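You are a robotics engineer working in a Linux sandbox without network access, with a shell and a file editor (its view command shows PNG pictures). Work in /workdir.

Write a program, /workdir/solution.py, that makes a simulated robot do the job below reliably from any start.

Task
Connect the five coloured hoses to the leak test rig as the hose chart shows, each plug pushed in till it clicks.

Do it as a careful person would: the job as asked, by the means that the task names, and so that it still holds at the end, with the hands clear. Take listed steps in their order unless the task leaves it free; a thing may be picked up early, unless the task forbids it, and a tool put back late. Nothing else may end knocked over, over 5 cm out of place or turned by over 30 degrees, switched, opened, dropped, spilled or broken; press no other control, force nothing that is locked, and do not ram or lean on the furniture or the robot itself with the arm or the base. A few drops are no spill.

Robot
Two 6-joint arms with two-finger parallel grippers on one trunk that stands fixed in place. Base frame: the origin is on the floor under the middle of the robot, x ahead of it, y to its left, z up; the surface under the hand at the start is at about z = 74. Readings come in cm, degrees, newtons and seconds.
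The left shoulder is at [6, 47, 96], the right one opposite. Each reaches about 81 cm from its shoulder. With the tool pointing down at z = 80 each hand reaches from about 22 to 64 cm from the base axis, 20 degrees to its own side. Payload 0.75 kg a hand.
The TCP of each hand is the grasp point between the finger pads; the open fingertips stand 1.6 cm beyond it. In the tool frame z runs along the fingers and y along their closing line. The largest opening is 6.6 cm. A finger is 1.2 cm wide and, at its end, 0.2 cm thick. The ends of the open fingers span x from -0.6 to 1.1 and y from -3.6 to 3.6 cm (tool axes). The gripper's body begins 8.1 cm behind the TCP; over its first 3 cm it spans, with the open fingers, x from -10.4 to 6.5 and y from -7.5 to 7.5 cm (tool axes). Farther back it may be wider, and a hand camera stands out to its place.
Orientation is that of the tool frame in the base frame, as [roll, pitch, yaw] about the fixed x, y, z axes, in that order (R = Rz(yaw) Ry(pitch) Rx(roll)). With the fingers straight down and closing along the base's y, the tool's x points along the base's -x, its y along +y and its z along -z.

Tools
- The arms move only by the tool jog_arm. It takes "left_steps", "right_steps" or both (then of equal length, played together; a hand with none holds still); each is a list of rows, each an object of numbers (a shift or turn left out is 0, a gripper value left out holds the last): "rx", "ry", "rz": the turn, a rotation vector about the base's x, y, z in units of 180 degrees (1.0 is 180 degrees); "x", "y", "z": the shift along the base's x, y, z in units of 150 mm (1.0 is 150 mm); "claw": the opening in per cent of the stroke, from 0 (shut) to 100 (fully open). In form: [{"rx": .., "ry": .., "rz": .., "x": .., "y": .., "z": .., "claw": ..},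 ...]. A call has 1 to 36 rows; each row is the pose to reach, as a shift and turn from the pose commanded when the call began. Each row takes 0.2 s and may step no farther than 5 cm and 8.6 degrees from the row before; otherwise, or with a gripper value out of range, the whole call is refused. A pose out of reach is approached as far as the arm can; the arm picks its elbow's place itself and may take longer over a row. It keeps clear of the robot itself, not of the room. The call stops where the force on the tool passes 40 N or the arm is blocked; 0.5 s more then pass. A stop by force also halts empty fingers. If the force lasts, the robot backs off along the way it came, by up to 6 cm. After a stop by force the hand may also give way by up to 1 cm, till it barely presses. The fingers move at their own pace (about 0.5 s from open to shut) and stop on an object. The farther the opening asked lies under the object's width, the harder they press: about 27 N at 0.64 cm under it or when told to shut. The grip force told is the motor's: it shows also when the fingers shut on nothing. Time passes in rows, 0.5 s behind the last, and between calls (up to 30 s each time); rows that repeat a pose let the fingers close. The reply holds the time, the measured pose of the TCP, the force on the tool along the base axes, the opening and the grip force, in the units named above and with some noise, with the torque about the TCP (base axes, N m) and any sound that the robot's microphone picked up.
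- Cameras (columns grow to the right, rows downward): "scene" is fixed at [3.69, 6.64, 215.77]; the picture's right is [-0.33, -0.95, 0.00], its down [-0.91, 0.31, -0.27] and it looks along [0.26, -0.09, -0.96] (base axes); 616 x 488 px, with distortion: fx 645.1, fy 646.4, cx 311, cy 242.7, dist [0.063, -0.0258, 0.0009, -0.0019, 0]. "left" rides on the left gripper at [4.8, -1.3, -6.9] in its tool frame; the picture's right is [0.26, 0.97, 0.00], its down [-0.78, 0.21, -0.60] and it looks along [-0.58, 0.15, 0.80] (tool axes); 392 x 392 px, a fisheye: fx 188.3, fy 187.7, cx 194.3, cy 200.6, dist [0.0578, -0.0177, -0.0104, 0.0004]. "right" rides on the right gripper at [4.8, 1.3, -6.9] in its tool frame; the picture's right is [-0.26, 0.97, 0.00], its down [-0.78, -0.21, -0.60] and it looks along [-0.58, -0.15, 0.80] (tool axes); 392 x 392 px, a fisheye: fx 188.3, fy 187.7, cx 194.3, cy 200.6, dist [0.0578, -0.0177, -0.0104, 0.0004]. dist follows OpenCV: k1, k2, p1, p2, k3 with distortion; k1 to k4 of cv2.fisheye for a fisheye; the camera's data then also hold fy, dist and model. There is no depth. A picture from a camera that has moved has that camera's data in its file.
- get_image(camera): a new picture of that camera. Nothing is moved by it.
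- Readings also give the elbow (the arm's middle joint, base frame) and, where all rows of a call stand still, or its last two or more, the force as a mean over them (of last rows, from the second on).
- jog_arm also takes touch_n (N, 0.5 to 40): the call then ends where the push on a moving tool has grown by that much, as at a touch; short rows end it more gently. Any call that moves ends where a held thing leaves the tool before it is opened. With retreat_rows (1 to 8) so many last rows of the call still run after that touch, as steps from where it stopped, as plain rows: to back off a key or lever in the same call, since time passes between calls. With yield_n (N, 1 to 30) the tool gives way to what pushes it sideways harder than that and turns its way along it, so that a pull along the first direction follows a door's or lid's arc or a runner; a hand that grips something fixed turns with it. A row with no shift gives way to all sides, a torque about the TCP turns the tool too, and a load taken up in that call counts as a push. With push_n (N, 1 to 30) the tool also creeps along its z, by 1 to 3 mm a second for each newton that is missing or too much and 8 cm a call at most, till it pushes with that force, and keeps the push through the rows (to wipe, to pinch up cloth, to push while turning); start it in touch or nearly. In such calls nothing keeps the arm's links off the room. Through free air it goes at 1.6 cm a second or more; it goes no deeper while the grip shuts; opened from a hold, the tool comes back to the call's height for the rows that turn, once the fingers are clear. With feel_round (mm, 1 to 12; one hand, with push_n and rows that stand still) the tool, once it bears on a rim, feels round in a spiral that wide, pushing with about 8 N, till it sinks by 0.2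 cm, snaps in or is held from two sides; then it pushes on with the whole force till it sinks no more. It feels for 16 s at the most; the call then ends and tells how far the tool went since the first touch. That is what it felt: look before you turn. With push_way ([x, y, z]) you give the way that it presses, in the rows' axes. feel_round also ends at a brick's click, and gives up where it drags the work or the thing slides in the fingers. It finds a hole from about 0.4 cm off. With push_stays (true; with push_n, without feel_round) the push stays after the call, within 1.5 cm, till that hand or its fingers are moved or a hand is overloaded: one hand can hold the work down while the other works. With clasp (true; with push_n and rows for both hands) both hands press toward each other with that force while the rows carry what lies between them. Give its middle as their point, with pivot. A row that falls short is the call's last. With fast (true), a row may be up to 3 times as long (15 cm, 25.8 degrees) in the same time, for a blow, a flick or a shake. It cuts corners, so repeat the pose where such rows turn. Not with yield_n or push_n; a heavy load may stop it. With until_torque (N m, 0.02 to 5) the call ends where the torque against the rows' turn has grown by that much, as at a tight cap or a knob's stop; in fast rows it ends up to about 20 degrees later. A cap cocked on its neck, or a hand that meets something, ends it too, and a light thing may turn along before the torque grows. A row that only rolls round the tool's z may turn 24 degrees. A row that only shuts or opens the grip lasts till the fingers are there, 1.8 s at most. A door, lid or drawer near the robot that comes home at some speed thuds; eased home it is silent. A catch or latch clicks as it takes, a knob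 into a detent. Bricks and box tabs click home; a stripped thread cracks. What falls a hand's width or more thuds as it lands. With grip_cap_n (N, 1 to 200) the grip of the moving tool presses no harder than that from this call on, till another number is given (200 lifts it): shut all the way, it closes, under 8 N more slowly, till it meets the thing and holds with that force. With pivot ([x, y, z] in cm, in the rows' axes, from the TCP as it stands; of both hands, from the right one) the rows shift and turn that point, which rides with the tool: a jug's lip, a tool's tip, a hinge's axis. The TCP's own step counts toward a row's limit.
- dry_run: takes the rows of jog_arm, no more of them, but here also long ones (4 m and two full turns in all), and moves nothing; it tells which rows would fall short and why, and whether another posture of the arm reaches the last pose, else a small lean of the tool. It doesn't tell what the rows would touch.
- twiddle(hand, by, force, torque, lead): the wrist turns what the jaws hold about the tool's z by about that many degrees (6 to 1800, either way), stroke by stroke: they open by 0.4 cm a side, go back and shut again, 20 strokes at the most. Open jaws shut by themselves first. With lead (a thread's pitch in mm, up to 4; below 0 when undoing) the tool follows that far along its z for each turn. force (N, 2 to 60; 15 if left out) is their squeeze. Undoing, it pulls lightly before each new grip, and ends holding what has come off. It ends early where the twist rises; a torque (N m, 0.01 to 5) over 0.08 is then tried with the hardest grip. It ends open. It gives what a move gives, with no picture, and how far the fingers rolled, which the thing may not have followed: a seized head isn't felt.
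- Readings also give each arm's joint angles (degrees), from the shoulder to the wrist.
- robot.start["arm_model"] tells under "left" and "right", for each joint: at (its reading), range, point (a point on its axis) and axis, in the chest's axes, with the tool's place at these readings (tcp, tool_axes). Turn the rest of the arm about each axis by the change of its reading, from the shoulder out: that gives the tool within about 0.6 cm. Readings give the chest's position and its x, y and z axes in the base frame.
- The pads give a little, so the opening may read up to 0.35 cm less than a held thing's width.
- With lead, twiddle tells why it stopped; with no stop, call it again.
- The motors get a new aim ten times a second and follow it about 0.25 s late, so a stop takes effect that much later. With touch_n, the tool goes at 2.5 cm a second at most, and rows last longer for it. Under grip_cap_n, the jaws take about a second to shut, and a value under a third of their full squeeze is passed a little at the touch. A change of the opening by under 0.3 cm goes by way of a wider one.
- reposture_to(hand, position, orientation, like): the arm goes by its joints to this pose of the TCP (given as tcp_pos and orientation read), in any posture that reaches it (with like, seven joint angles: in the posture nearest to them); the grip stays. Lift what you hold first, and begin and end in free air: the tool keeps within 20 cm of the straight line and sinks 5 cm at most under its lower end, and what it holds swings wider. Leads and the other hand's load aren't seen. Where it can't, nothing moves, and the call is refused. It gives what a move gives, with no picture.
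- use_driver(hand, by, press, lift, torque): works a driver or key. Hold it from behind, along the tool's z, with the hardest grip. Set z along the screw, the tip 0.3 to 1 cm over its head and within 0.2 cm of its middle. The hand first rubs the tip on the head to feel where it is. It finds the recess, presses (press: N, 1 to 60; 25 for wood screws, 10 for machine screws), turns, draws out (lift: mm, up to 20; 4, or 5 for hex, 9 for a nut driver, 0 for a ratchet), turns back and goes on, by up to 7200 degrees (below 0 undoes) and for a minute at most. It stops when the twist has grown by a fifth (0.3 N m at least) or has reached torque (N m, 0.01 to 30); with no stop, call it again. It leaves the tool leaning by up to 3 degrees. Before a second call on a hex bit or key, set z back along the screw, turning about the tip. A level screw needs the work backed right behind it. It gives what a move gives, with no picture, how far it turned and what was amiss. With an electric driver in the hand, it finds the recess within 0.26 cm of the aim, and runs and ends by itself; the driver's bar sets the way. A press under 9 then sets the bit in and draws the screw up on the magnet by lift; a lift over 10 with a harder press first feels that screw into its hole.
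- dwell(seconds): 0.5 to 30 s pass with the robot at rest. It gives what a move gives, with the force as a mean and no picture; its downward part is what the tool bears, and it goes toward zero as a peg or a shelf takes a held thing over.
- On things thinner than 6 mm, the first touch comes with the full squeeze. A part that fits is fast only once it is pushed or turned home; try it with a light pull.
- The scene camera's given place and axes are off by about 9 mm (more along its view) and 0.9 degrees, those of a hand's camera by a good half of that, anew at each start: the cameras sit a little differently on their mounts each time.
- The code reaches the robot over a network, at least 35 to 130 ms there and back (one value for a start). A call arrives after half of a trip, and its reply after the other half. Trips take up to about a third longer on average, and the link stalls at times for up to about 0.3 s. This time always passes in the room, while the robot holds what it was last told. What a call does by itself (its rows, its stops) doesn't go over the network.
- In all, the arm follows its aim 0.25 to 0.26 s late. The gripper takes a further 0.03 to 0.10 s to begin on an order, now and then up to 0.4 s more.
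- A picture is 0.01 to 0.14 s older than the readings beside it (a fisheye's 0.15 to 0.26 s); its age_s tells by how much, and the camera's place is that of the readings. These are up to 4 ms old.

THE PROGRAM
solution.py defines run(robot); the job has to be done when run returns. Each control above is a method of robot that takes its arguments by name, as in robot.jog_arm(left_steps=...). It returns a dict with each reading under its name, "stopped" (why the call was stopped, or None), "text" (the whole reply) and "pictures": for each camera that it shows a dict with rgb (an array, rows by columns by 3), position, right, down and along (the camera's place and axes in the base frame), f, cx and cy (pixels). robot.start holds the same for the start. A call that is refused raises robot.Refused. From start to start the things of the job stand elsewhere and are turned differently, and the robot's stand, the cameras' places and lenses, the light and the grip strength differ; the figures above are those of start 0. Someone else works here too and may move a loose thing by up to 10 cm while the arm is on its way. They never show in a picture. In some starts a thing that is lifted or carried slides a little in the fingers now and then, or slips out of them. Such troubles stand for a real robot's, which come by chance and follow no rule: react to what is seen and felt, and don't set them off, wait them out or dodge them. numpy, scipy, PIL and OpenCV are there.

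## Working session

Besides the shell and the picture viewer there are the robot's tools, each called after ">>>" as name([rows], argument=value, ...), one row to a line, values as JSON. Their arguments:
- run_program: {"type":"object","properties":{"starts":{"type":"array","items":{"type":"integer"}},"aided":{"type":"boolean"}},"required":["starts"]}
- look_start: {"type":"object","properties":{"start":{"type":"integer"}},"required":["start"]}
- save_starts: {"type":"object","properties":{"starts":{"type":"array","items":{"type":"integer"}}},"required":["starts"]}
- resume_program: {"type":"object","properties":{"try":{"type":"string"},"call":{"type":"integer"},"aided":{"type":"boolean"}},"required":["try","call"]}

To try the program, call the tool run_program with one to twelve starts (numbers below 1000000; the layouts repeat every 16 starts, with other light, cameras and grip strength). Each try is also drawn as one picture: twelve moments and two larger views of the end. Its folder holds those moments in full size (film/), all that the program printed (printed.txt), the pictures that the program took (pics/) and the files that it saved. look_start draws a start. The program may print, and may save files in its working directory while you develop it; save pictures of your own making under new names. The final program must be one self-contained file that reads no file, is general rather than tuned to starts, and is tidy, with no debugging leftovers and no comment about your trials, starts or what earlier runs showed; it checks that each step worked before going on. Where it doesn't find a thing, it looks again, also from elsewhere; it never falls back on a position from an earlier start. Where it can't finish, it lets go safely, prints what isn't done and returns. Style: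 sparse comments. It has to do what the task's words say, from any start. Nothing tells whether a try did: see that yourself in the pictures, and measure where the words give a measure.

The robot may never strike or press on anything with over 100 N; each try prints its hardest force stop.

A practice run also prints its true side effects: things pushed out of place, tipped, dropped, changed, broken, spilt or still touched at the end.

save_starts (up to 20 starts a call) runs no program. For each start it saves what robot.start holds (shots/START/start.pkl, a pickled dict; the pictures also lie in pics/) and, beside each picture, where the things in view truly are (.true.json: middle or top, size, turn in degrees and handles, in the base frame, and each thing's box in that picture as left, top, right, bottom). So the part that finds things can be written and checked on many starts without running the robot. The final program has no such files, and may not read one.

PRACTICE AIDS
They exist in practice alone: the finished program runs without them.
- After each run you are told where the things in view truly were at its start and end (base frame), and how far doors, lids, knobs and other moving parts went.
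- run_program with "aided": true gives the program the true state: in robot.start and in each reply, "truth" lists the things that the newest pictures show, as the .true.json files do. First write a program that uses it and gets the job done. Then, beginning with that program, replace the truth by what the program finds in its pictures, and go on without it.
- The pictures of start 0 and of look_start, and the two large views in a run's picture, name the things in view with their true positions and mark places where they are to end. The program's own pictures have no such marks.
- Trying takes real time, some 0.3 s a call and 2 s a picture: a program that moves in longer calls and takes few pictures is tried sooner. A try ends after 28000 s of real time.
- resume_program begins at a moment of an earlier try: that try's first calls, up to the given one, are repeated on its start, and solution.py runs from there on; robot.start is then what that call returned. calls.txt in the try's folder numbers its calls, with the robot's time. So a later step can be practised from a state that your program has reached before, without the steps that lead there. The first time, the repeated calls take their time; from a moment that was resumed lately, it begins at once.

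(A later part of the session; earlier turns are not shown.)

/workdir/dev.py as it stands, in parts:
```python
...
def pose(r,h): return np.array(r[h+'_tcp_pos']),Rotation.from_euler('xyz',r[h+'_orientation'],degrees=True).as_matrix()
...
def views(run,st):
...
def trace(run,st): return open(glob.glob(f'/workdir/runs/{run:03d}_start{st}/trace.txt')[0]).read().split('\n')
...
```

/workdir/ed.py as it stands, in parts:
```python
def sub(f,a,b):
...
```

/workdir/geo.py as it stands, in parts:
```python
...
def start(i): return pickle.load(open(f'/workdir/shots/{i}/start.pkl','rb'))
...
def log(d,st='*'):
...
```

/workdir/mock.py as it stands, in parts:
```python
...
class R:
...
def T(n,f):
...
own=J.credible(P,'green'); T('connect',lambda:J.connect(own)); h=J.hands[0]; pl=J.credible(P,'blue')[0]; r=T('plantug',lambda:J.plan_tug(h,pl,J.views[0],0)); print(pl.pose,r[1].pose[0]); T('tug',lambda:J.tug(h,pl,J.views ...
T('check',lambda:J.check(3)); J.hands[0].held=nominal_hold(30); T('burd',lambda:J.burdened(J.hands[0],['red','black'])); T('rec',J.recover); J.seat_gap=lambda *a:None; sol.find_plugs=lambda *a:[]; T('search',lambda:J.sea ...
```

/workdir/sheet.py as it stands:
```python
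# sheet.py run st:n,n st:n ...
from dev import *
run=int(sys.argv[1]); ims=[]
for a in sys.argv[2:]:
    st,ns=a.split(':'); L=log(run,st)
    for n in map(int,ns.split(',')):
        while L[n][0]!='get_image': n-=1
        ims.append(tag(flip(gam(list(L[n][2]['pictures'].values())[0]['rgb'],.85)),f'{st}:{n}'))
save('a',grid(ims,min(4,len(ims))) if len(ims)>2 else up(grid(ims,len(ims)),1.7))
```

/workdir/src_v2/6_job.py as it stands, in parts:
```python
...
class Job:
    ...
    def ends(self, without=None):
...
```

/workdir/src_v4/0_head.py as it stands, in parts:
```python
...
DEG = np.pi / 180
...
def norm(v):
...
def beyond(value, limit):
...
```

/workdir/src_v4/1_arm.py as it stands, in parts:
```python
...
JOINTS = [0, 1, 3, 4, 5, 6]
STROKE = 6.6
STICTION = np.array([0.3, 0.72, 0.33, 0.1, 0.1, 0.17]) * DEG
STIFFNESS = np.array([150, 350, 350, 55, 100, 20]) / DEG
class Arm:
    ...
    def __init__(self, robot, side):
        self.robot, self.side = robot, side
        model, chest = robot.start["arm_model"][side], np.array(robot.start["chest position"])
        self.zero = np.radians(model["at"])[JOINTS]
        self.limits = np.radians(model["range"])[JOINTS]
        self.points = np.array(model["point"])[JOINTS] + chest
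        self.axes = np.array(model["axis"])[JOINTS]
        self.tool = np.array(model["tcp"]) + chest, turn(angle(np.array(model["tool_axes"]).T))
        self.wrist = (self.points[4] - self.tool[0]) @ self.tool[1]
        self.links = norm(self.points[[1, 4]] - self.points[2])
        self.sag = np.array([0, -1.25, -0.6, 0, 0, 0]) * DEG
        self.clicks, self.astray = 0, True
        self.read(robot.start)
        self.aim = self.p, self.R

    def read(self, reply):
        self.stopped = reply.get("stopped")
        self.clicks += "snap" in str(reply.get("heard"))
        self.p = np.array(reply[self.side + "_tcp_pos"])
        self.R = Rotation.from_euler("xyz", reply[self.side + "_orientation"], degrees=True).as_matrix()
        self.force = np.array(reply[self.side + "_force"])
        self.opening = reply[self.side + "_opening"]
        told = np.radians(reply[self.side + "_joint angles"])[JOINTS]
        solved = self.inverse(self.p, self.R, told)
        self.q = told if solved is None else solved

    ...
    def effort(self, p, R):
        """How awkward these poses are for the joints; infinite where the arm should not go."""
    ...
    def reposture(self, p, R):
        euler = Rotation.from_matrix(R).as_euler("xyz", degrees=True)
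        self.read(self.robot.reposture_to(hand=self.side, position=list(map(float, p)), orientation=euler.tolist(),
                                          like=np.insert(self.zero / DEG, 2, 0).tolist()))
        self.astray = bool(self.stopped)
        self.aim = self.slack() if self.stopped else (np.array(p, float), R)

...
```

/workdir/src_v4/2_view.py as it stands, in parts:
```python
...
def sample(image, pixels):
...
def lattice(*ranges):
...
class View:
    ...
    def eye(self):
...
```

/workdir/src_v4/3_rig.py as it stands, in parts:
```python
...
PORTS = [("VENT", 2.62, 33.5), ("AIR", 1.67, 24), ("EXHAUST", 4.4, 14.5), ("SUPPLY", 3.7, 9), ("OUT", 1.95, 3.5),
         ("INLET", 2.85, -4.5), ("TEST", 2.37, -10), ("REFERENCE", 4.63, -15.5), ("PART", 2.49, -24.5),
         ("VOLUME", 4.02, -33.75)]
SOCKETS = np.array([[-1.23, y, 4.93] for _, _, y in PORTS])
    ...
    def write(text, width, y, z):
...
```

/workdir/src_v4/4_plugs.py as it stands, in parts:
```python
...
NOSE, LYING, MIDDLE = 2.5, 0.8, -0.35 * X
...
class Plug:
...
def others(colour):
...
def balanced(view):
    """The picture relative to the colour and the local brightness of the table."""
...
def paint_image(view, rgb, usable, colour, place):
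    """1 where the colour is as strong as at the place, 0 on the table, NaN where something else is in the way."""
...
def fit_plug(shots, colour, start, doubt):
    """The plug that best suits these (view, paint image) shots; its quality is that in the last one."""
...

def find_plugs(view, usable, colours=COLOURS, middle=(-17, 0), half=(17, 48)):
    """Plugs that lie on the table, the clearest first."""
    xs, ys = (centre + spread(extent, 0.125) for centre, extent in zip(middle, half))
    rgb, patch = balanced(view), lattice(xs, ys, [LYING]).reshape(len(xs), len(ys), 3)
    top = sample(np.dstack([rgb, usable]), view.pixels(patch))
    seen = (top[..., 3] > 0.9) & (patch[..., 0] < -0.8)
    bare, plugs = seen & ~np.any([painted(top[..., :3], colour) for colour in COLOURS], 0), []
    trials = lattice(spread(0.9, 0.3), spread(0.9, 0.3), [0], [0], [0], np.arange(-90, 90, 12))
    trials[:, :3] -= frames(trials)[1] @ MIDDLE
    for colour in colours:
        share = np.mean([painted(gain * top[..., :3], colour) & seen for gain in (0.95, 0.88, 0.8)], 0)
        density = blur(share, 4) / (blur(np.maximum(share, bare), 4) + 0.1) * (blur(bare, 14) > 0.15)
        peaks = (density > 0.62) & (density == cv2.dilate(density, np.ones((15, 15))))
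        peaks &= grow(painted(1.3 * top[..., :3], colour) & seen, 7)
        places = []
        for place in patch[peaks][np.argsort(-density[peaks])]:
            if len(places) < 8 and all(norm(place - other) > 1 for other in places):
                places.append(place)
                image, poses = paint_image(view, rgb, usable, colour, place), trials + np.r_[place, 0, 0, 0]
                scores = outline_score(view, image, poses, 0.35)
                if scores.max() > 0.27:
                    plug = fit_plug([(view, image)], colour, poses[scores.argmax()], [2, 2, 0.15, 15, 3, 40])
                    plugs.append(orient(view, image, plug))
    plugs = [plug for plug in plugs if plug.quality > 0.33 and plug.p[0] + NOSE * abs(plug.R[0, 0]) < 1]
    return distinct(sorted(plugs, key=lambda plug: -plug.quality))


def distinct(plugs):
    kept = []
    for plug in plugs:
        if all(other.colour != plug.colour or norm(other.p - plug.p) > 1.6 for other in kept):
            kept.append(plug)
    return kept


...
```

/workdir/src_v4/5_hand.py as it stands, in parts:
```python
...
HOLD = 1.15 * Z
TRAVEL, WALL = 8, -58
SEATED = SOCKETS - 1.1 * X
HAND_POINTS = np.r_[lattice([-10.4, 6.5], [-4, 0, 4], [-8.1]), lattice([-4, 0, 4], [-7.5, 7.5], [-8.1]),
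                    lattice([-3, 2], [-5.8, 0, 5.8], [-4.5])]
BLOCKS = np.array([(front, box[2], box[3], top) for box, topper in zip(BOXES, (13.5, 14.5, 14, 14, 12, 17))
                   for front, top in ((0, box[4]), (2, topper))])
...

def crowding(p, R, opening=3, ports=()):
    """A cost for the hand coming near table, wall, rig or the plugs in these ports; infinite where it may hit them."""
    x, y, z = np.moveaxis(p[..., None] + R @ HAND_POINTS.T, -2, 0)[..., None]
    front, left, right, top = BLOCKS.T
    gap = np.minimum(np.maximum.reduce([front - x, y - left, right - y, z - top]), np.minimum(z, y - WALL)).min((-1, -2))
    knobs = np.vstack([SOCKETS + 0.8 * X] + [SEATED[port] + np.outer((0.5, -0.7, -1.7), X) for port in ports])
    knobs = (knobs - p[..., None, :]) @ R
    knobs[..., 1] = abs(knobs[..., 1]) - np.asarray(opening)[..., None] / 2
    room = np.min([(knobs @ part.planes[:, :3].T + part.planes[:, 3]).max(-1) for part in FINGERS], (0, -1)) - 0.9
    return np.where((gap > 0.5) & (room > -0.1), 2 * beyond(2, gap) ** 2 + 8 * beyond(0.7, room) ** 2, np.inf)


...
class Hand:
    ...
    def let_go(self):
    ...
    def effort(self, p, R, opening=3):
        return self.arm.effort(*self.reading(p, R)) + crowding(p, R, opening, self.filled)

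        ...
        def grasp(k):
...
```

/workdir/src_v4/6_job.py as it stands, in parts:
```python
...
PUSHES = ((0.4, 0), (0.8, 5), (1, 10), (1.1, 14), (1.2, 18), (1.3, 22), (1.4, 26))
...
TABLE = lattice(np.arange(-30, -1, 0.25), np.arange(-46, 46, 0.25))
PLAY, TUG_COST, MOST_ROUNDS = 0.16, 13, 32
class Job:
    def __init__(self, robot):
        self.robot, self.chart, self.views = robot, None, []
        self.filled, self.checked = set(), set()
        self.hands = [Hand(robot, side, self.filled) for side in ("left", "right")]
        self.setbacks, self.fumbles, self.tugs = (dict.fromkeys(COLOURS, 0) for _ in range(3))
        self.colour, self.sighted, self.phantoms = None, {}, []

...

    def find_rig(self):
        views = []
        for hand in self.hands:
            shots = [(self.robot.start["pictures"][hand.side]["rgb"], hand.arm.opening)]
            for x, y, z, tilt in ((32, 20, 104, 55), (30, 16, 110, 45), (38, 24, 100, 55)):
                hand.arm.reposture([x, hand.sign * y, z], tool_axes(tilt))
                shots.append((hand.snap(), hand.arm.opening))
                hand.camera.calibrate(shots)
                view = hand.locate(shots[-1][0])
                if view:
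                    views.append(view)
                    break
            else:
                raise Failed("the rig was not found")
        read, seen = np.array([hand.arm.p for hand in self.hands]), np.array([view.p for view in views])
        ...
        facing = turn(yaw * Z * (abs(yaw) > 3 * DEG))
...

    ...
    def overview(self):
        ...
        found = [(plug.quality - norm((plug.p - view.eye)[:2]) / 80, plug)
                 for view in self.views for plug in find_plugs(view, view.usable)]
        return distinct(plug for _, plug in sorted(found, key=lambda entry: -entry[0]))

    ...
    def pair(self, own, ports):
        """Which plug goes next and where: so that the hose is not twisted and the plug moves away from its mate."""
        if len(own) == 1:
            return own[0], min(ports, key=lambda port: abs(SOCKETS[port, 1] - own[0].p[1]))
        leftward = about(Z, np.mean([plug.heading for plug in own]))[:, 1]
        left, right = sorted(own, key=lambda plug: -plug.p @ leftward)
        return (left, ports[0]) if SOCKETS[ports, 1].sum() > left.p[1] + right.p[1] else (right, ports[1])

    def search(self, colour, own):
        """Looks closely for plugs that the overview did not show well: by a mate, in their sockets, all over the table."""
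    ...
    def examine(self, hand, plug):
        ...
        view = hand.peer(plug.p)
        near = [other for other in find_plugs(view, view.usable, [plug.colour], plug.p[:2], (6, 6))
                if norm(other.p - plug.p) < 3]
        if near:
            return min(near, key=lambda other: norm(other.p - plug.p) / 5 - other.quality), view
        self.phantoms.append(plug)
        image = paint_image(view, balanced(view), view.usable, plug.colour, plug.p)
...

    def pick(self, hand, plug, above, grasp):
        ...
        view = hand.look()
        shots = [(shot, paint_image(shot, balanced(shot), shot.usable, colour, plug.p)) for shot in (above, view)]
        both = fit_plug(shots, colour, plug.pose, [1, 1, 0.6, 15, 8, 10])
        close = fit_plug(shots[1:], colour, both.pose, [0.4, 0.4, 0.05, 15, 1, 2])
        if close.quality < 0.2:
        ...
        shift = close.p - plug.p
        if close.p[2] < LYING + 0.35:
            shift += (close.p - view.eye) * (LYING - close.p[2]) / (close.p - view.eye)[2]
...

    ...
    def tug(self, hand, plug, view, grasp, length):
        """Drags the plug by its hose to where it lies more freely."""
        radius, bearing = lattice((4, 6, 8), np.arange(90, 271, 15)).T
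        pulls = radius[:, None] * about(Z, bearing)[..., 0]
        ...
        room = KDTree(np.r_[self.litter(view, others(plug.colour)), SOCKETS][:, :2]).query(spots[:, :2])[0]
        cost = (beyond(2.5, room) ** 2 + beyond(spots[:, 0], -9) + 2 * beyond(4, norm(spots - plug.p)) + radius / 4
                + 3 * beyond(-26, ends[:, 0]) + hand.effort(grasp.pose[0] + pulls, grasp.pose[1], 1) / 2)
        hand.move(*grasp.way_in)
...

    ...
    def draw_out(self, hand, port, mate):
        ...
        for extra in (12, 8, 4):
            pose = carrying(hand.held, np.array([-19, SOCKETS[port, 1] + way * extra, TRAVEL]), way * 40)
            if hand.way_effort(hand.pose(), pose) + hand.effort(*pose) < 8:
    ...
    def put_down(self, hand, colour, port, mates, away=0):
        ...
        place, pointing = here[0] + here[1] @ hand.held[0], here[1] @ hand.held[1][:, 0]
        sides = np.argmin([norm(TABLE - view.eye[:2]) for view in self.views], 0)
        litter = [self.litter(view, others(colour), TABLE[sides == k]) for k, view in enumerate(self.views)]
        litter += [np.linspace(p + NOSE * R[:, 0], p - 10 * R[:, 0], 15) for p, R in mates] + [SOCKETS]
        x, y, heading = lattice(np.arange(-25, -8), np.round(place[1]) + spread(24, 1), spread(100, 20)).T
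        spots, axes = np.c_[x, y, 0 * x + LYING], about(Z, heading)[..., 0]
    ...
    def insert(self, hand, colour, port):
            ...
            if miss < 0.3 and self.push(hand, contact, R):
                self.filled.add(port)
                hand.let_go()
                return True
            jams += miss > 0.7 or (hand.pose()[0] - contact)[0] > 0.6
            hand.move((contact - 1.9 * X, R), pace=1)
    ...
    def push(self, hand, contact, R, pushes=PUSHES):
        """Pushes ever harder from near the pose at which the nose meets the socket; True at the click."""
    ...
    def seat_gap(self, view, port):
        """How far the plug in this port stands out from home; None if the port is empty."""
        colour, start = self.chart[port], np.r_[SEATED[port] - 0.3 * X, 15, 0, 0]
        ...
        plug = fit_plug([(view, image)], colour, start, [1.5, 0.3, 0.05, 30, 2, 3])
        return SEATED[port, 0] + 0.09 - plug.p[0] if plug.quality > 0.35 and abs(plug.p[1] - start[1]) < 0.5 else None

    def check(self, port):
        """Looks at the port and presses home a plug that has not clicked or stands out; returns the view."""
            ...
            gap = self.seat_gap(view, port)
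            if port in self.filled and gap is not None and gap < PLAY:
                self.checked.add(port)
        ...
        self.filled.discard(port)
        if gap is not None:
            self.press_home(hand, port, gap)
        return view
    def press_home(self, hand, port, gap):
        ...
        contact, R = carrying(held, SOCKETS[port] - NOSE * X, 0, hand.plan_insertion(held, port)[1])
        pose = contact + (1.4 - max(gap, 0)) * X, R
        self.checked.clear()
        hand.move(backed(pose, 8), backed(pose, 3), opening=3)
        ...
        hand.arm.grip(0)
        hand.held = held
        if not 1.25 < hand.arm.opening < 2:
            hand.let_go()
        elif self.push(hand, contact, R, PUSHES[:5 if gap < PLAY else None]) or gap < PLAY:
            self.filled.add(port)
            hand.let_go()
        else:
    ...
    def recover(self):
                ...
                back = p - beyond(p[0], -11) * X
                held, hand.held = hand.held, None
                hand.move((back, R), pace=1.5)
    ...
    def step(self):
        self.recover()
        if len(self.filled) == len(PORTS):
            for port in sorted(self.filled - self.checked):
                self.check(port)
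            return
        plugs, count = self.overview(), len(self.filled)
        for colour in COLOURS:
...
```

```bash
cd /workdir && python acts.py 14 102:0-460 100 104 110 97 98; python - <<'E'
from dev import *
for run in (11,13,14):
  for d in sorted(glob.glob(f'runs/{run:03d}_start*')):
    st=d.split('start')[1]; L=log(run,st)
    h=[(i,r.get('heard')) for i,(n,kw,r) in enumerate(L) if r.get('heard') and r.get('heard')!='snap']
    if h: print(run,st,h)
E
```

```text
start 102
15 blu (-13,25,h21) L[t30 h21 r0 a-0.3] ins3@28 OK 
47 blu (-15,30,h55) L[t30 h54 r0 a-0.3] ins1@60 OK 
79 bla (-19,11,h28) L[t30 h27 r0 a-0.3] draw ins0@98 OK 
118 bla (-18,7,h-58) L[t30 h-58 r-12 a-1.0] ins2@133 OK 
151 yel (-12,-14,h-0) R[t35 h0 r0 a-0.3] ins4@165 OK 
186 yel (-9,-21,h-24) R[t30 h-23 r0 a-0.3] ins5@200 x OK 
231 red (-17,-20,h-83) R[t30 h-83 r0 a-0.3] ins6@244 SLIP@245 
253 red (-16,-19,h-86) R[t25 h-86 r0 a-0.3] ins6@266 OK 
285 red (-20,-22,h-88) R[t30 h-88 r0 a-0.3] ins8@298 OK 
317 gre (-7,5,h-29) R[t40 h1 r12 a-0.3] draw SLIP@335 
344 gre search (-13,-1,h45) R[t30 h44 r0 a-0.3] BURD put@369 
379 gre search (-19,3,h27) R[t35 h42 r0 a-0.3] ins7@399 SLIP@400 
409 gre search (-32,-31,h-40) R[t35 h-39 r0 a-1.0] ! no longer there 
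425 gre (-32,-31,h-39) R[t30 h-38 r0 a-0.3] ! no longer there 
438 gre search (-21,2,h31) R[t30 h15 r0 a-0.3] !not gripped well 
start 100
15 blu (-6,30,h-0) L[t30 h14 r0 a-0.3] ins3@28 OK 
47 blu (-6,35,h44) L[t30 h43 r0 a-0.3] ins1@60 OK 
79 bla search (-14,11,h-31) L[t30 h-15 r0 a-0.3] draw ins0@101 OK 
121 bla search g- (-14,11,h-49) L[t30 h-33 r12 a-0.3] BURD put@145 
154 bla (-16,14,h-52) L[t25 h-52 r-12 a-1.0] BURD put@175 
184 bla (-17,15,h-51) L[t25 h-50 r-12 a-0.3] ins2@199 SLIP@200 
208 bla (-19,16,h-66) L[t25 h-66 r-12 a-0.3] ins2@223 OK 
242 yel (-6,-18,h6) R[t40 h6 r0 a-0.3] draw SLIP@257 
266 yel (-7,-17,h12) R[t25 h12 r0 a-0.3] put@280 
290 yel (-15,-8,h29) L[t20 h14 r-12 a-1.0] draw ins4@307 OK 
328 yel (-10,-18,h-48) R[t30 h-48 r0 a-0.3] ins5@342 OK 
363 red (-18,-27,h29) R[t30 h28 r-12 a-0.3] ins6@377 OK 
397 red (-15,-32,h-58) R[t30 h-58 r0 a-0.3] ins8@410 OK 
429 gre (-10,-7,h-14) R[t35 h-14 r0 a-0.3] draw ins9@449 OK 
469 gre (-13,-9,h60) R[t30 h60 r0 a-0.3] ins7@485 OK g-.04 g-.02 g-.01 g.00 g-.01 g-.08 g.01 g-.03 g-.04 g.00 
start 104
15 bla (-9,14,h6) L[t30 h6 r0 a-0.3] ins0@28 OK 
47 bla (-8,9,h-47) L[t30 h-62 r0 a-0.3] ins2@60 OK 
80 yel (-12,-14,h-5) L[t30 h-19 r-12 a-0.3] ins4@94 OK 
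114 yel (-13,-20,h-35) R[t30 h-35 r0 a-0.3] ins5@130 SLIP@131 
140 yel (-11,-17,h-29) R[t35 h-28 r0 a-0.3] ins5@154 SLIP@155 
164 yel (-11,-16,h-28) R[t35 h-13 r0 a-0.3] ins5@178 x OK 
209 red (-6,-30,h-2) R[t30 h-1 r0 a-0.3] ins6@223 OK 
242 red (-6,-36,h-44) R[t30 h-43 r0 a-0.3] ins8@255 OK 
275 blu (-12,31,h6) L[t30 h21 r0 a-0.3] draw SLIP@291 
299 blu search (-14,37,h63) L[t35 h62 r0 a-0.3] ins1@315 OK 
334 blu search g- (-4,8,h-28) L[t30 h-27 r12 a-0.3] ins3@352 x OK 
381 gre search (-11,-1,h91) R[t30 h90 r-12 a-1.0] !not gripped well 
408 gre search (-11,1,h25) tug@416 
434 gre (-10,-1,h36) R[t35 h50 r0 a-0.3] draw ins9@454 x OK 
491 gre (-18,-4,h71) R[t30 h71 r0 a-0.3] ins7@510 OK g.03 g-.00 g-.13 g-.03 g-.01 g-.04 g.04 g.05 g-.02 g.03 
start 110
15 yel (-13,-6,h-10) L[t30 h-24 r0 a-0.3] ins4@29 OK 
49 yel (-14,-12,h-47) R[t30 h-46 r0 a-0.3] ins5@63 OK 
83 blu (-12,27,h3) L[t30 h3 r0 a-0.3] ins3@96 OK 
115 blu (-12,33,h54) L[t30 h54 r0 a-0.3] ins1@128 OK 
147 red (-14,-29,h18) R[t30 h18 r-12 a-0.3] ins6@160 STOP@173 OK 
182 red (-12,-35,h-56) R[t30 h-55 r0 a-0.3] ins8@195 x OK 
225 bla (-16,6,h-8) L[t30 h-7 r0 a-0.3] draw ins0@244 OK 
264 bla (-18,3,h-81) L[t30 h-80 r0 a-0.3] ins2@283 OK 
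304 gre search (-5,-1,h-2) R[t35 h-1 r12 a-0.3] SLIP@322 !not gripped well 
331 gre search (-2,-1,h-14) tug@339 
357 gre search (-10,2,h7) R[t35 h21 r0 a-0.3] draw ins9@381 OK 
402 gre (-16,-8,h64) R[t30 h79 r0 a-0.3] ins7@417 OK g.06 g-.06 g-.06 g.01 g.05 g.01 g-.06 g.01 g-.00 g.04 
start 97
15 blu (-12,28,h-29) L[t30 h-43 r-12 a-0.3] ins3@29 x OK 
60 blu (-9,33,h47) L[t30 h46 r0 a-0.3] ins1@73 OK 
92 bla (-13,18,h29) L[t30 h29 r0 a-0.3] ins0@105 OK 
124 bla (-8,11,h-10) tug@128 
148 bla (-14,7,h-26) L[t35 h-26 r0 a-0.3] ins2@164 OK 
185 yel (-11,-11,h5) R[t30 h5 r0 a-0.3] ins4@199 OK 
219 yel (-11,-17,h-44) R[t30 h-44 r0 a-0.3] ins5@232 OK 
252 red (-14,-28,h-14) R[t30 h-28 r0 a-0.3] ins6@265 OK 
285 red (-16,-34,h-63) R[t30 h-63 r0 a-0.3] ins8@298 OK 
317 gre search (-12,0,h-66) R[t30 h-66 r12 a-0.3] ins7@335 OK 
354 gre (-7,17,h13) R[t30 h28 r12 a-0.3] !not gripped well 
377 gre (-6,15,h-2) tug@381 !not gripped well 
399 gre (-8,16,h9) R[t25 h9 r12 a-1.0] ins9@416 STOP@417 
426 gre (-9,10,h12) R[t25 h26 r0 a0.3] ins9@445 OK g.06 g.00 g-.01 g.02 g.02 g-.01 g.01 g.00 g-.02 g.08 
start 98
15 blu (-17,23,h30) L[t30 h29 r0 a-0.3] ins3@28 OK 
47 blu (-19,28,h68) L[t30 h68 r0 a-0.3] ins1@60 OK 
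79 bla (-9,14,h7) L[t25 h6 r0 a-0.3] ins0@94 OK 
113 bla (-5,7,h-38) L[t30 h-22 r12 a-1.0] ins2@133 STOP@146 x STOP@160 x put@162 
172 bla (-8,17,h4) L[t35 h3 r0 a-0.3] ins2@190 OK 
212 yel (-8,-12,h23) L[t40 h-6 r-12 a-0.3] ins4@226 put@229 
239 yel (-14,-6,h6) L[t35 h5 r0 a-0.3] ins4@255 OK 
275 yel (-8,-16,h-36) R[t30 h-36 r0 a-0.3] ins5@289 STOP@302 OK 
312 red (-13,-28,h-3) R[t30 h-3 r0 a-0.3] ins6@326 OK 
346 red (-13,-33,h-56) R[t30 h-55 r0 a-0.3] ins8@359 OK 
378 gre (-10,-6,h-41) R[t30 h-25 r12 a-0.3] draw ins9@396 OK 
416 gre (-13,-13,h49) R[t25 h48 r0 a-0.3] ins7@437 OK g-.02 g-.01 g-.08 g.03 g.03 g-.05 g.01 g.03 g-.04 g.13 
11 0 [(159, 'pop')]
11 1 [(267, 'thud'), (538, 'thud'), (563, 'thud'), (586, 'thud'), (777, 'thud, thud'), (798, 'thud'), (845, 'thud'), (916, 'thud')]
11 2 [(1248, 'pop')]
11 9 [(207, 'pop')]
13 8 [(883, 'pop')]
14 102 [(335, 'thud')]
```

```bash
cd /workdir && ls runs/014_start102 runs/014_start102/film; cat runs/014_start102/printed.txt | head -40
```

```text
runs/014_start102:
calls.txt
film
film.png
log.pkl
pics
printed.txt
solution.py
trace.txt
views.pkl

runs/014_start102/film:
00_0s.png
01_51s.png
02_99s.png
03_155s.png
04_246s.png
05_376s.png
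06_516s.png
07_671s.png
08_827s.png
09_1018s.png
10_1253s.png
11_1470s.png
the right arm stopped: stopped in row 2 (right hand): the held thing left the tool; the commanded pose is now the measured one
the right arm stopped: stopped in row 27 (right hand): the held thing left the tool; the commanded pose is now the measured one
the right arm stopped: stopped in row 1 (right hand): the held thing left the tool; the commanded pose is now the measured one
the green plug is no longer there
the green plug is no longer there
the green plug was not gripped well
a green plug was not found
the green plug was not gripped well
the green plug is no longer there
the green hose was not gripped well
the green plug is no longer there
the green hose was not gripped well
the green plug is no longer there
a green plug was not found
the green hose was not gripped well
the right arm stopped: stopped in row 2 (right hand): the arm was blocked (arm near the robot's body); the commanded pose is now the measured one
the right arm stopped: stopped in row 1 (right hand): the force on the tool passed its limit at 47 N (the readings are from after the stop); the commanded pose is now the measured one
a green plug was not found
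the green hose was not gripped well
a green plug was not found
Not connected: VOLUME
real 2635 cpu 330
```

```bash
cd /workdir && python - <<'E'
from dev import *
for run in (9,11,13,14):
  for d in sorted(glob.glob(f'runs/{run:03d}_start*')):
    st=d.split('start')[1]; L=log(run,st)
    for i,(n,kw,r) in enumerate(L):
        t=[l for l in r.get('text','').split('\n') if 'reach' in l]
        if t and n=='jog_arm':
            rows=list(kw.values())[0]
            print(run,st,i,len(rows),t[0][45:260], [k for k in r if not k.startswith(('left','right','chest'))])
E
```

```text
14 102 418 10  the arm can: row 9 (row 9: the arm would meet the robot's body; short by 1.4 cm and 0.0 degrees) ['stopped', 'text', 'clock', 'truth', 'pictures']
14 102 643 6  the arm can: row 6 (row 6: the arm would meet the robot's body; short by 0.3 cm and 0.0 degrees) ['stopped', 'text', 'clock', 'truth', 'pictures']
14 102 645 2  the arm can: row 1 (row 1: the arm would meet the robot's body; short by 0.6 cm and 0.0 degrees) ['stopped', 'text', 'clock', 'truth', 'pictures']
14 102 648 1  the arm can: row 1 (row 1: the arm would meet the robot's body; short by 1.2 cm and 1.0 degrees) ['stopped', 'text', 'clock', 'truth', 'pictures']
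14 102 859 1  the arm can: row 1 (row 1: the arm would meet the robot's body; short by 0.9 cm and 0.0 degrees) ['stopped', 'text', 'clock', 'truth', 'pictures']
14 102 998 2  the arm can: row 2 (row 2: the arm would meet the robot's body; short by 0.3 cm and 0.0 degrees) ['stopped', 'text', 'clock', 'stops so far', 'truth', 'pictures']
14 102 1001 1  the arm can: row 1 (row 1: the arm would meet the robot's body; short by 1.0 cm and 0.0 degrees) ['stopped', 'text', 'clock', 'stops so far', 'truth', 'pictures']
```

```bash
cd /workdir && sed -n '/^ 31[0-9]/,/^ 44[0-9]/p' runs/014_start102/trace.txt | cut -c1-230 | head -70; cat moves.py
```

```text
 310    < push True
 310    > let_go (right)
 312   < insert True
 315   look left 0.79 True p [-17.02  18.99  20.77] e [ 0.57  0.66 -0.19] [ 0.19 -1.55 -4.76] op 6.59
 317   look right 0.82 True p [-17.18 -20.09  21.56] e [ 0.23  0.64 -0.21] [3.36 3.04 1.12] op 6.59
 317  < overview (green[-6.71  4.98  0.81] h-25 p-0 r-7 q0.54, green[-4.59  8.53  0.78] h-7 p0 r1 q0.51, yellow[-7.18  5.15  0.78] h-132 p0 r-1 q0.43, yellow[-4.88  6.92  0.8 ] h32 p-0 r-3 q0.45)
 317  < choose green
 317  > connect ((green[-6.71  4.98  0.81] h-25 p-0 r-7 q0.54, green[-4.59  8.53  0.78] h-7 p0 r1 q0.51))
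 321    look right 0.78 True p [-9.99 -4.24 13.26] e [ 0.33  0.44 -0.47] [1.98 3.71 1.39] op 6.59
 321   < examine (green[-7.03  5.07  0.78] h-29 p0 r6 q0.67, V0.78)
 321   > pick (right, green[-7.03  5.07  0.78] h-29 p0 r6 q0.67, V0.78, G[3.9, 40.0, 1.0, 12.0, -0.3, 0.0, 0.2, 0.0])
 324    look right 0.64 True p [-14.31   2.85   9.5 ] e [ 0.9  -0.39 -1.09] [-0.45  3.11 -0.7 ] op 6.59
 334    look right 0.67 True p [-10.06   4.85   8.52] e [ 0.91 -0.28 -0.99] [-0.19  2.68 -0.29] op 1.5
 334   < burdened False
 334   > draw_out (right, 9, green[-4.59  8.53  0.78] h-7 p0 r1 q0.51)
 335    * stopped in row 27 (right hand): the held thing left the tool; the commanded pose is now the measured one thud
 335   ! draw_out Failed('the right arm stopped: stopped in row 27 (right hand): the held thing left the tool; the commanded pose is now the measured one')
 335  ! connect Failed('the right arm stopped: stopped in row 27 (right hand): the held thing left the tool; the commanded pose is now the measured one')
 335  > let_go (right)
 342   look left 0.80 True p [-17.11  18.94  20.56] e [ 0.61  0.6  -0.23] [ 0.33 -1.63 -4.65] op 6.59
 344   look right 0.80 True p [-18.03 -20.07  21.05] e [ 0.33  0.79 -0.17] [3.05 3.23 0.68] op 6.59
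 344  < overview (green[-13.37  -1.35   0.79] h43 p0 r2 q0.79, yellow[-13.02  -1.73   0.8 ] h45 p0 r1 q0.40)
 344  < choose green
 344  > search (green, (green[-13.37  -1.35   0.79] h43 p0 r2 q0.79))
 348   look right 0.83 True p [-14.62  -4.47  13.13] e [ 0.37  0.55 -0.4 ] [2.28 3.53 1.21] op 6.59
 348  < search (green[-13.37  -1.35   0.79] h43 p0 r2 q0.79)
 348  > connect ((green[-13.37  -1.35   0.79] h43 p0 r2 q0.79))
 351    look right 0.78 True p [-12.16  -4.36  13.78] e [ 0.38  0.37 -0.51] [1.93 3.7  1.36] op 6.59
 351   < examine (green[-13.33  -1.3    0.76] h45 p-1 r9 q0.67, V0.78)
 351   > pick (right, green[-13.33  -1.3    0.76] h45 p-1 r9 q0.67, V0.78, G[3.0, 30.0, 44.6, 0.0, -0.3, 0.0, 0.0, 0.4])
 354    look right 0.72 True p [-16.56  -4.82  10.  ] e [ 0.94 -0.19 -0.45] [ 0.68  1.27 -1.21] op 6.59
 363    look right 0.80 True p [-15.67  -3.45   8.51] e [ 1.13 -0.29 -0.38] [ 1.12  1.27 -0.6 ] op 1.71
 366    look right 0.76 True p [-17.47  -5.15  10.71] e [ 1.   -0.22 -0.4 ] [ 1.07  1.24 -0.79] op 1.73
 369    look right 0.85 True p [-18.04  -1.4   12.41] e [ 0.89 -0.01 -0.41] [ 0.97  1.79 -0.46] op 1.73
 369   < burdened True
 369   > put_down (right, green, 7, (), 4)
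 371    > let_go (right)
 377   look left 0.79 True p [-17.18  19.13  20.66] e [ 0.55  0.64 -0.22] [ 0.33 -1.67 -4.72] op 6.59
 379   look right 0.79 True p [-17.51 -20.37  21.71] e [ 0.31  0.75 -0.18] [3.06 3.15 0.93] op 6.59
 379  < overview (green[-19.26   2.92   0.77] h27 p-0 r-5 q0.78, yellow[-18.84   1.15   0.79] h24 p0 r2 q0.44)
 379  < choose green
 379  > search (green, (green[-19.26   2.92   0.77] h27 p-0 r-5 q0.78))
 383   look left 0.73 True p [-20.36   3.71  11.87] e [ 0.42  0.49 -0.43] [-0.35 -1.75 -4.22] op 6.59
 383  < search (green[-19.26   2.92   0.77] h27 p-0 r-5 q0.78)
 383  > connect ((green[-19.26   2.92   0.77] h27 p-0 r-5 q0.78))
 387    look right 0.73 True p [-18.32  -0.36  12.64] e [ 0.36  0.34 -0.7 ] [1.34 3.85 1.1 ] op 6.59
 387   < examine (green[-19.11   2.86   0.76] h27 p-1 r1 q0.78, V0.73)
 387   > pick (right, green[-19.11   2.86   0.76] h27 p-1 r1 q0.78, V0.73, G[3.4, 35.0, 42.2, 0.0, -0.3, 0.0, 0.0, 0.0])
 390    look right 0.71 True p [-23.28  -1.52   9.73] e [ 1.11 -0.38 -0.5 ] [-0.33  2.   -1.62] op 6.59
 399    look right 0.81 True p [-21.24   0.48   8.75] e [ 1.27 -0.54 -0.32] [ 0.43  2.06 -0.74] op 0.0
 399   < burdened False
 399   > insert (right, green, 7)
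 400    * stopped in row 1 (right hand): the held thing left the tool; the commanded pose is now the measured one None
 400   ! insert Failed('the right arm stopped: stopped in row 1 (right hand): the held thing left the tool; the commanded pose is now the measured one')
 400  ! connect Failed('the right arm stopped: stopped in row 1 (right hand): the held thing left the tool; the commanded pose is now the measured one')
 400  > let_go (right)
 407   look left 0.79 True p [-16.93  18.99  20.76] e [ 0.59  0.56 -0.23] [ 0.38 -1.57 -4.61] op 6.59
 409   look right 0.81 True p [-17.9  -19.83  20.77] e [ 0.36  0.8  -0.14] [2.97 3.32 0.58] op 6.59
 409  < overview (green[-20.93   1.84   0.8 ] h29 p1 r-5 q0.79, green[-32.09 -30.36   0.78] h-60 p-0 r-2 q0.46, yellow[-20.86  -0.13   0.8 ] h-145 p0 r2 q0.44, red[-12.71 -14.42   0.81] h60 p0 r-4 q0.38)
 409  < choose green
 409  > search (green, (green[-20.93   1.84   0.8 ] h29 p1 r-5 q0.79, green[-32.09 -30.36   0.78] h-60 p-0 r-2 q0.46))
 413   look left 0.73 True p [-22.09   2.76  11.82] e [ 0.39  0.46 -0.5 ] [-0.42 -1.79 -4.24] op 6.59
 413  < search (green[-20.93   1.84   0.8 ] h29 p1 r-5 q0.79, green[-32.09 -30.36   0.78] h-60 p-0 r-2 q0.46)
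 413  > connect ((green[-20.93   1.84   0.8 ] h29 p1 r-5 q0.79, green[-32.09 -30.36   0.78] h-60 p-0 r-2 q0.46))
 417    look right 0.78 True p [-28.49 -31.35  12.53] e [ 0.46  0.39 -0.13] [ 3.12  2.64 -0.02] op 6.59
 417   < examine (green[-32.02 -30.93   0.81] h-40 p0 r-2 q0.72, V0.78)
 417   > pick (right, green[-32.02 -30.93   0.81] h-40 p0 r-2 q0.72, V0.78, G[3.0, 35.0, -39.9, -0.0, -1.0, 0.0, 0.0, 0.0])
 420    look right 0.01 False p [-38.48 -25.62  11.36] e [ 0.46  0.39 -0.13] [ 3.12  2.64 -0.02] op 6.59
 420   ! pick Failed('the green plug is no longer there')
 420  ! connect Failed('the green plug is no longer there')
# moves.py RUN st.. : true plug poses at each overview (changes only)
from dev import *
run=int(sys.argv[1])
for st in sys.argv[2:]:
    L,V=views(run,st); last=[]; print('start',st,next(iter(V.values())).org)
    for n,v in V.items():
        if v.op<6 or v.p[2]<18 or v.R[0,2]>.6: continue
        o=[]
        for c,p,h,t in v.truth:
            if not any(c==a and norm(p-b)<.8 and abs(h-d)<8 for a,b,d in last): last.append((c,p,h)); o.append('%s(%.0f,%.0f%s,h%.0f)'%(c[:3],p[0],p[1],',z%.0f'%p[2] if p[2]>1.2 else '',h))
        if o: print(' ',n,*o)
```

```bash
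cd /workdir && cat > e10.py <<'E'
from ed import sub
# 1
sub(1,'''STICTION = np''','''SAG = np.array([0, -1.25, -0.6, 0, 0, 0]) * DEG
STICTION = np''')
sub(1,'''        self.limits = np.radians(model["range"])[JOINTS]
''','')
sub(1,'''        self.sag = np.array([0, -1.25, -0.6, 0, 0, 0]) * DEG
        self.clicks, self.astray = 0, True
''','''        self.sag, self.astray, self.clicks, self.pops = SAG, True, 0, 0
''')
sub(1,'''        self.stopped = reply.get("stopped")
        self.clicks += "snap" in str(reply.get("heard"))
''','''        self.stopped = reply.get("stopped") or ("out of reach" if "out of reach" in reply.get("text", "") else None)
        self.clicks += "snap" in str(reply.get("heard"))
        self.pops += "pop" in str(reply.get("heard"))
''')
sub(1,'''        self.force = np.array(reply[self.side + "_force"])
''','')
sub(1,'''        self.astray = bool(self.stopped)
''','''        self.sag, self.astray = SAG, bool(self.stopped)
''')
# 2
sub(5,'''TRAVEL, WALL = 8, -58
''','''MOUNT_EDGE = np.array([14.7, 0, 90])
TRAVEL, WALL = 8, -58
''')
sub(5,'''def crowding(p, R, opening=3, ports=()):
    """A cost for the hand coming near table, wall, rig or the plugs in these ports; infinite where it may hit them."""
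    x, y, z = np.moveaxis(p[..., None] + R @ HAND_POINTS.T, -2, 0)[..., None]
    front, left, right, top = BLOCKS.T
    gap = np.minimum(np.maximum.reduce([front - x, y - left, right - y, z - top]), np.minimum(z, y - WALL)).min((-1, -2))
''','''def crowding(p, R, opening, mount, ports):
    """A cost for the hand coming near table, wall, mount, rig or the plugs in these ports; infinite where it may hit."""
    x, y, z = np.moveaxis(p[..., None] + R @ HAND_POINTS.T, -2, 0)[..., None]
    front, left, right, top = BLOCKS.T
    gap = np.minimum(np.maximum.reduce([front - x, y - left, right - y, z - top]),
                     np.minimum.reduce([z, y - WALL, np.maximum(x - mount[0], z - mount[2])])).min((-1, -2))
''')
sub(5,'crowding(p, R, opening, self.filled)','crowding(p, R, opening, MOUNT_EDGE - self.origin, self.filled)')
# 3
sub(6,'lattice((4, 6, 8), np.arange(90, 271, 15)).T','lattice((4, 6, 8), np.arange(0, 360, 15)).T')
sub(6,'''        cost = (beyond(2.5, room) ** 2 + beyond(spots[:, 0], -9) + 2 * beyond(4, norm(spots - plug.p)) + radius / 4
                + 3 * beyond(-26, ends[:, 0]) + hand.effort(grasp.pose[0] + pulls, grasp.pose[1], 1) / 2)''',
'''        cost = (beyond(2.5, room) ** 2 + beyond(abs(spots[:, 0] + 16), 7) + 2 * beyond(4, norm(spots - plug.p)) + radius / 4
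                + 3 * beyond(abs(ends[:, 0] + 15), 11) + hand.effort(grasp.pose[0] + pulls, grasp.pose[1], 1) / 2)''')
sub(6,'np.array([-19, SOCKETS[port, 1] + way * extra, TRAVEL]), way * 40)','np.array([-16, SOCKETS[port, 1] + way * extra, TRAVEL - 1]), way * 55)')
sub(6,'lattice(np.arange(-25, -8), np.round','lattice(np.arange(-23, -8), np.round')
# 4
sub(4,'''def distinct(plugs):''','''def find_again(view, plug):
    near = [other for other in find_plugs(view, [plug.colour], plug.p[:2], (6, 6)) if norm(other.p - plug.p) < 3]
    return min(near, key=lambda other: norm(other.p - plug.p) / 5 - other.quality, default=None)


def distinct(plugs):''')
sub(4,'def find_plugs(view, usable, colours','def find_plugs(view, colours')
sub(4,'top = sample(np.dstack([rgb, usable])','top = sample(np.dstack([rgb, view.usable])')
sub(4,'paint_image(view, rgb, usable, colour, place), trials','paint_image(view, rgb, view.usable, colour, place), trials')
sub(6,'''        near = [other for other in find_plugs(view, view.usable, [plug.colour], plug.p[:2], (6, 6))
                if norm(other.p - plug.p) < 3]
        if near:
            return min(near, key=lambda other: norm(other.p - plug.p) / 5 - other.quality), view
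''','''        seen = find_again(view, plug)
        if seen:
            return seen, view
''')
s=open('src/6_job.py').read().replace('find_plugs(view, view.usable','find_plugs(view'); open('src/6_job.py','w').write(s)
sub(6,'''        shots = [(shot, paint_image(shot, balanced(shot), shot.usable, colour, plug.p)) for shot in (above, view)]
        both = fit_plug(shots, colour, plug.pose, [1, 1, 0.6, 15, 8, 10])
        close = fit_plug(shots[1:], colour''','''        views, seen = ((above, view), plug) if view.placed else ([view], find_again(view, plug) or plug)
        shots = [(shot, paint_image(shot, balanced(shot), shot.usable, colour, seen.p)) for shot in views]
        both = fit_plug(shots, colour, seen.pose, [1, 1, 0.6, 15, 8, 10])
        close = fit_plug(shots[-1:], colour''')
sub(6,'        if close.p[2] < LYING + 0.35:','        if view.placed and close.p[2] < LYING + 0.35:')
# 5
sub(6,'''        self.filled, self.checked = set(), set()
''','''        self.filled, self.checked = set(), set()
        self.latched, self.pops = {}, 0  # ports that have clicked since a latch last popped, with the gap that each may show
''')
sub(6,'''                self.filled.add(port)
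                hand.let_go()
                return True''','''                self.filled.add(port)
                self.latched[port] = PLAY
                hand.let_go()
                return True''')
sub(6,'None if the port is empty','infinite if none shows')
sub(6,'abs(plug.p[1] - start[1]) < 0.5 else None','abs(plug.p[1] - start[1]) < 0.5 else np.inf')
sub(6,'gap is not None and gap < PLAY:','gap <= self.latched.get(port, PLAY):')
sub(6,'''        if gap is not None:
''','''        if gap < np.inf or port in self.latched:
''')
sub(6,'''        pose = contact + (1.4 - max(gap, 0)) * X, R
''','''        pose = contact + (1.4 - np.nan_to_num(max(gap, 0), posinf=0)) * X, R
''')
sub(6,'''        hand.held = held
        if not 1.25 < hand.arm.opening < 2:
            hand.let_go()
        elif self.push(hand, contact, R, PUSHES[:5 if gap < PLAY else None]) or gap < PLAY:
            self.filled.add(port)
''','''        hand.held, fast = held, self.latched.pop(port, 0) or gap < PLAY
        if not 1.25 < hand.arm.opening < (2.7 if fast else 2):
            hand.let_go()
        elif self.push(hand, contact, R, PUSHES[:5 if fast else None]) or fast:
            self.filled.add(port)
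            self.latched[port] = PLAY + (max(gap, 0) if fast else 0)
''')
sub(6,'''        if len(self.filled) == len(PORTS):
            for port in sorted(self.filled - self.checked):
                self.check(port)
            return
''','''        pops, self.pops = self.pops, sum(hand.arm.pops for hand in self.hands)
        if self.pops > pops:
            self.latched.clear()
            self.checked.clear()
        if self.pops > pops or len(self.filled) == len(PORTS):
            for port in sorted(self.filled - self.checked):
                self.check(port)
            return
''')
# 6
sub(6,'''        if len(own) == 1:
            return own[0], min(ports, key=lambda port: abs(SOCKETS[port, 1] - own[0].p[1]))
''','''        if len(own) == 1:
            hose = self.all_litter([own[0].colour])[:, 1]
            return own[0], ports[0] if np.sign(own[0].p[1] - hose).sum() > 0 else ports[-1]
''')
sub(6,'''    def find_rig(self):''','''    def all_litter(self, colours):
        sides = np.argmin([norm(TABLE - view.eye[:2]) for view in self.views], 0)
        return np.concatenate([self.litter(view, colours, TABLE[sides == k]) for k, view in enumerate(self.views)])

    def find_rig(self):''')
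sub(6,'''        sides = np.argmin([norm(TABLE - view.eye[:2]) for view in self.views], 0)
        litter = [self.litter(view, others(colour), TABLE[sides == k]) for k, view in enumerate(self.views)]
        litter += [np.linspace(p + NOSE * R[:, 0], p - 10 * R[:, 0], 15) for p, R in mates] + [SOCKETS]
''','''        litter = [self.all_litter(others(colour)), SOCKETS]
        litter += [np.linspace(p + NOSE * R[:, 0], p - 10 * R[:, 0], 15) for p, R in mates]
''')
sub(6,'held, hand.held = hand.held, None','hand.held = None')
E
python e10.py && ./build.sh trace.py && sed -i 's/J.seat_gap=lambda \*a:None/J.seat_gap=lambda *a:np.inf/' mock.py
cat > t44.py <<'E'
# unplaced close views: old and new pick shift
from dev import *
import re
for run in (13,14):
  for d in sorted(glob.glob(f'runs/{run:03d}_start*')):
    st=d.split('start')[1]; T=trace(run,st); todo=[]
    for i,l in enumerate(T):
        m=re.search(r'> pick \((\w+), (\w+)\[(.*?)\] h(\S+) p(\S+) r(\S+)',l)
        if m and 'look' in T[i+1] and 'False' in T[i+1]: todo.append((int(l.split()[0]),int(T[i+1].split()[0]),m,next((t for t in T[i+1:i+8] if 'fit_held' in t or '!' in t),'')))
    if not todo: continue
    L,V=views(run,st)
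    for a,b,m,res in todo:
        above,view=V[a],V[b]; above.usable=above.free; view.usable=view.free; colour=m[2]
        plug=Plug(colour,np.r_[list(map(float,m[3].split())),float(m[6]),float(m[5]),float(m[4])],1); o=[]
        for new in (0,1):
            vs,seen=((above,view),plug) if not new else ([view],find_again(view,plug) or plug)
            shots=[(s,paint_image(s,balanced(s),s.usable,colour,seen.p)) for s in vs]
            both=fit_plug(shots,colour,seen.pose,[1,1,.6,15,8,10]); close=fit_plug(shots[-1:],colour,both.pose,[.4,.4,.05,15,1,2])
            sh=close.p-plug.p
            if not new and close.p[2]<LYING+.35: sh+=(close.p-view.eye)*(LYING-close.p[2])/(close.p-view.eye)[2]
            o+=[sh,'%.2f'%close.quality]
        print(run,st,b,colour,m[4],'%.2f'%view.match,*o,seen is not plug,res[8:60].strip())
E
python t44.py
```

```text
13 12 192 red 16 0.47 [ 0.25 -0.24  0.84] -1.37 [ 0.28  2.58 -0.18] 0.74 True pick Failed('the red plug is no longer there')
13 4 282 red 28 0.31 [0.26 0.1  1.25] 0.59 [ 1.6   0.02 -0.13] 0.69 True pick Failed('the red plug was not gripped well')
13 4 302 red 26 0.44 [-0.3  -0.31  0.96] 0.55 [ 1.38 -0.05 -0.09] 0.68 True pick Failed('the red plug was not gripped well')
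13 6 175 yellow -0 0.40 [ 0.47  1.69 -0.04] 0.40 [ 1.84  2.21 -0.4 ] 0.66 True pick Failed('the yellow plug was not gripped well')
13 6 218 yellow -9 0.06 [ 0.39  1.73 -0.04] 0.46 [0.54 2.1  0.03] 0.61 True < fit_held (([-0.7   0.01  1.55]), 2.75)
14 102 420 green -40 0.01 [ 0.17 -0.17 -0.01] 0.11 [-0.  0.  0.] 0.11 False pick Failed('the green plug is no longer there')
14 102 431 green -39 0.00 [-0.41  0.4  -0.01] 0.11 [ 1.34  1.56 -0.07] 0.52 True pick Failed('the green plug is no longer there')
14 102 641 green -70 0.27 [ 1.13  0.52 -0.01] 0.63 [ 0.96  0.74 -0.06] 0.57 True pick Failed('the green plug was not gripped well')
14 102 671 green -71 0.00 [-1.03  1.69 -0.02] -0.90 [ 1.18  1.39 -0.04] 0.58 True pick Failed('the green plug is no longer there')
14 102 723 green -70 0.35 [-0.23  1.   -0.02] 0.11 [0.95 0.93 0.01] 0.54 True pick Failed('the green plug is no longer there')
14 102 787 green -71 0.00 [-1.03  0.93 -0.01] -1.09 [ 1.25  1.37 -0.09] 0.56 True pick Failed('the green plug is no longer there')
14 102 906 green -69 0.00 [ 0.99 -0.04 -0.02] 0.47 [ 1.02  0.03 -0.04] 0.52 True pick Failed('the right arm stopped: stopped in row
```

```bash
cd /workdir && python sheet.py 14 102:417,420,431,641,671,723
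```

```text
(no output)
```

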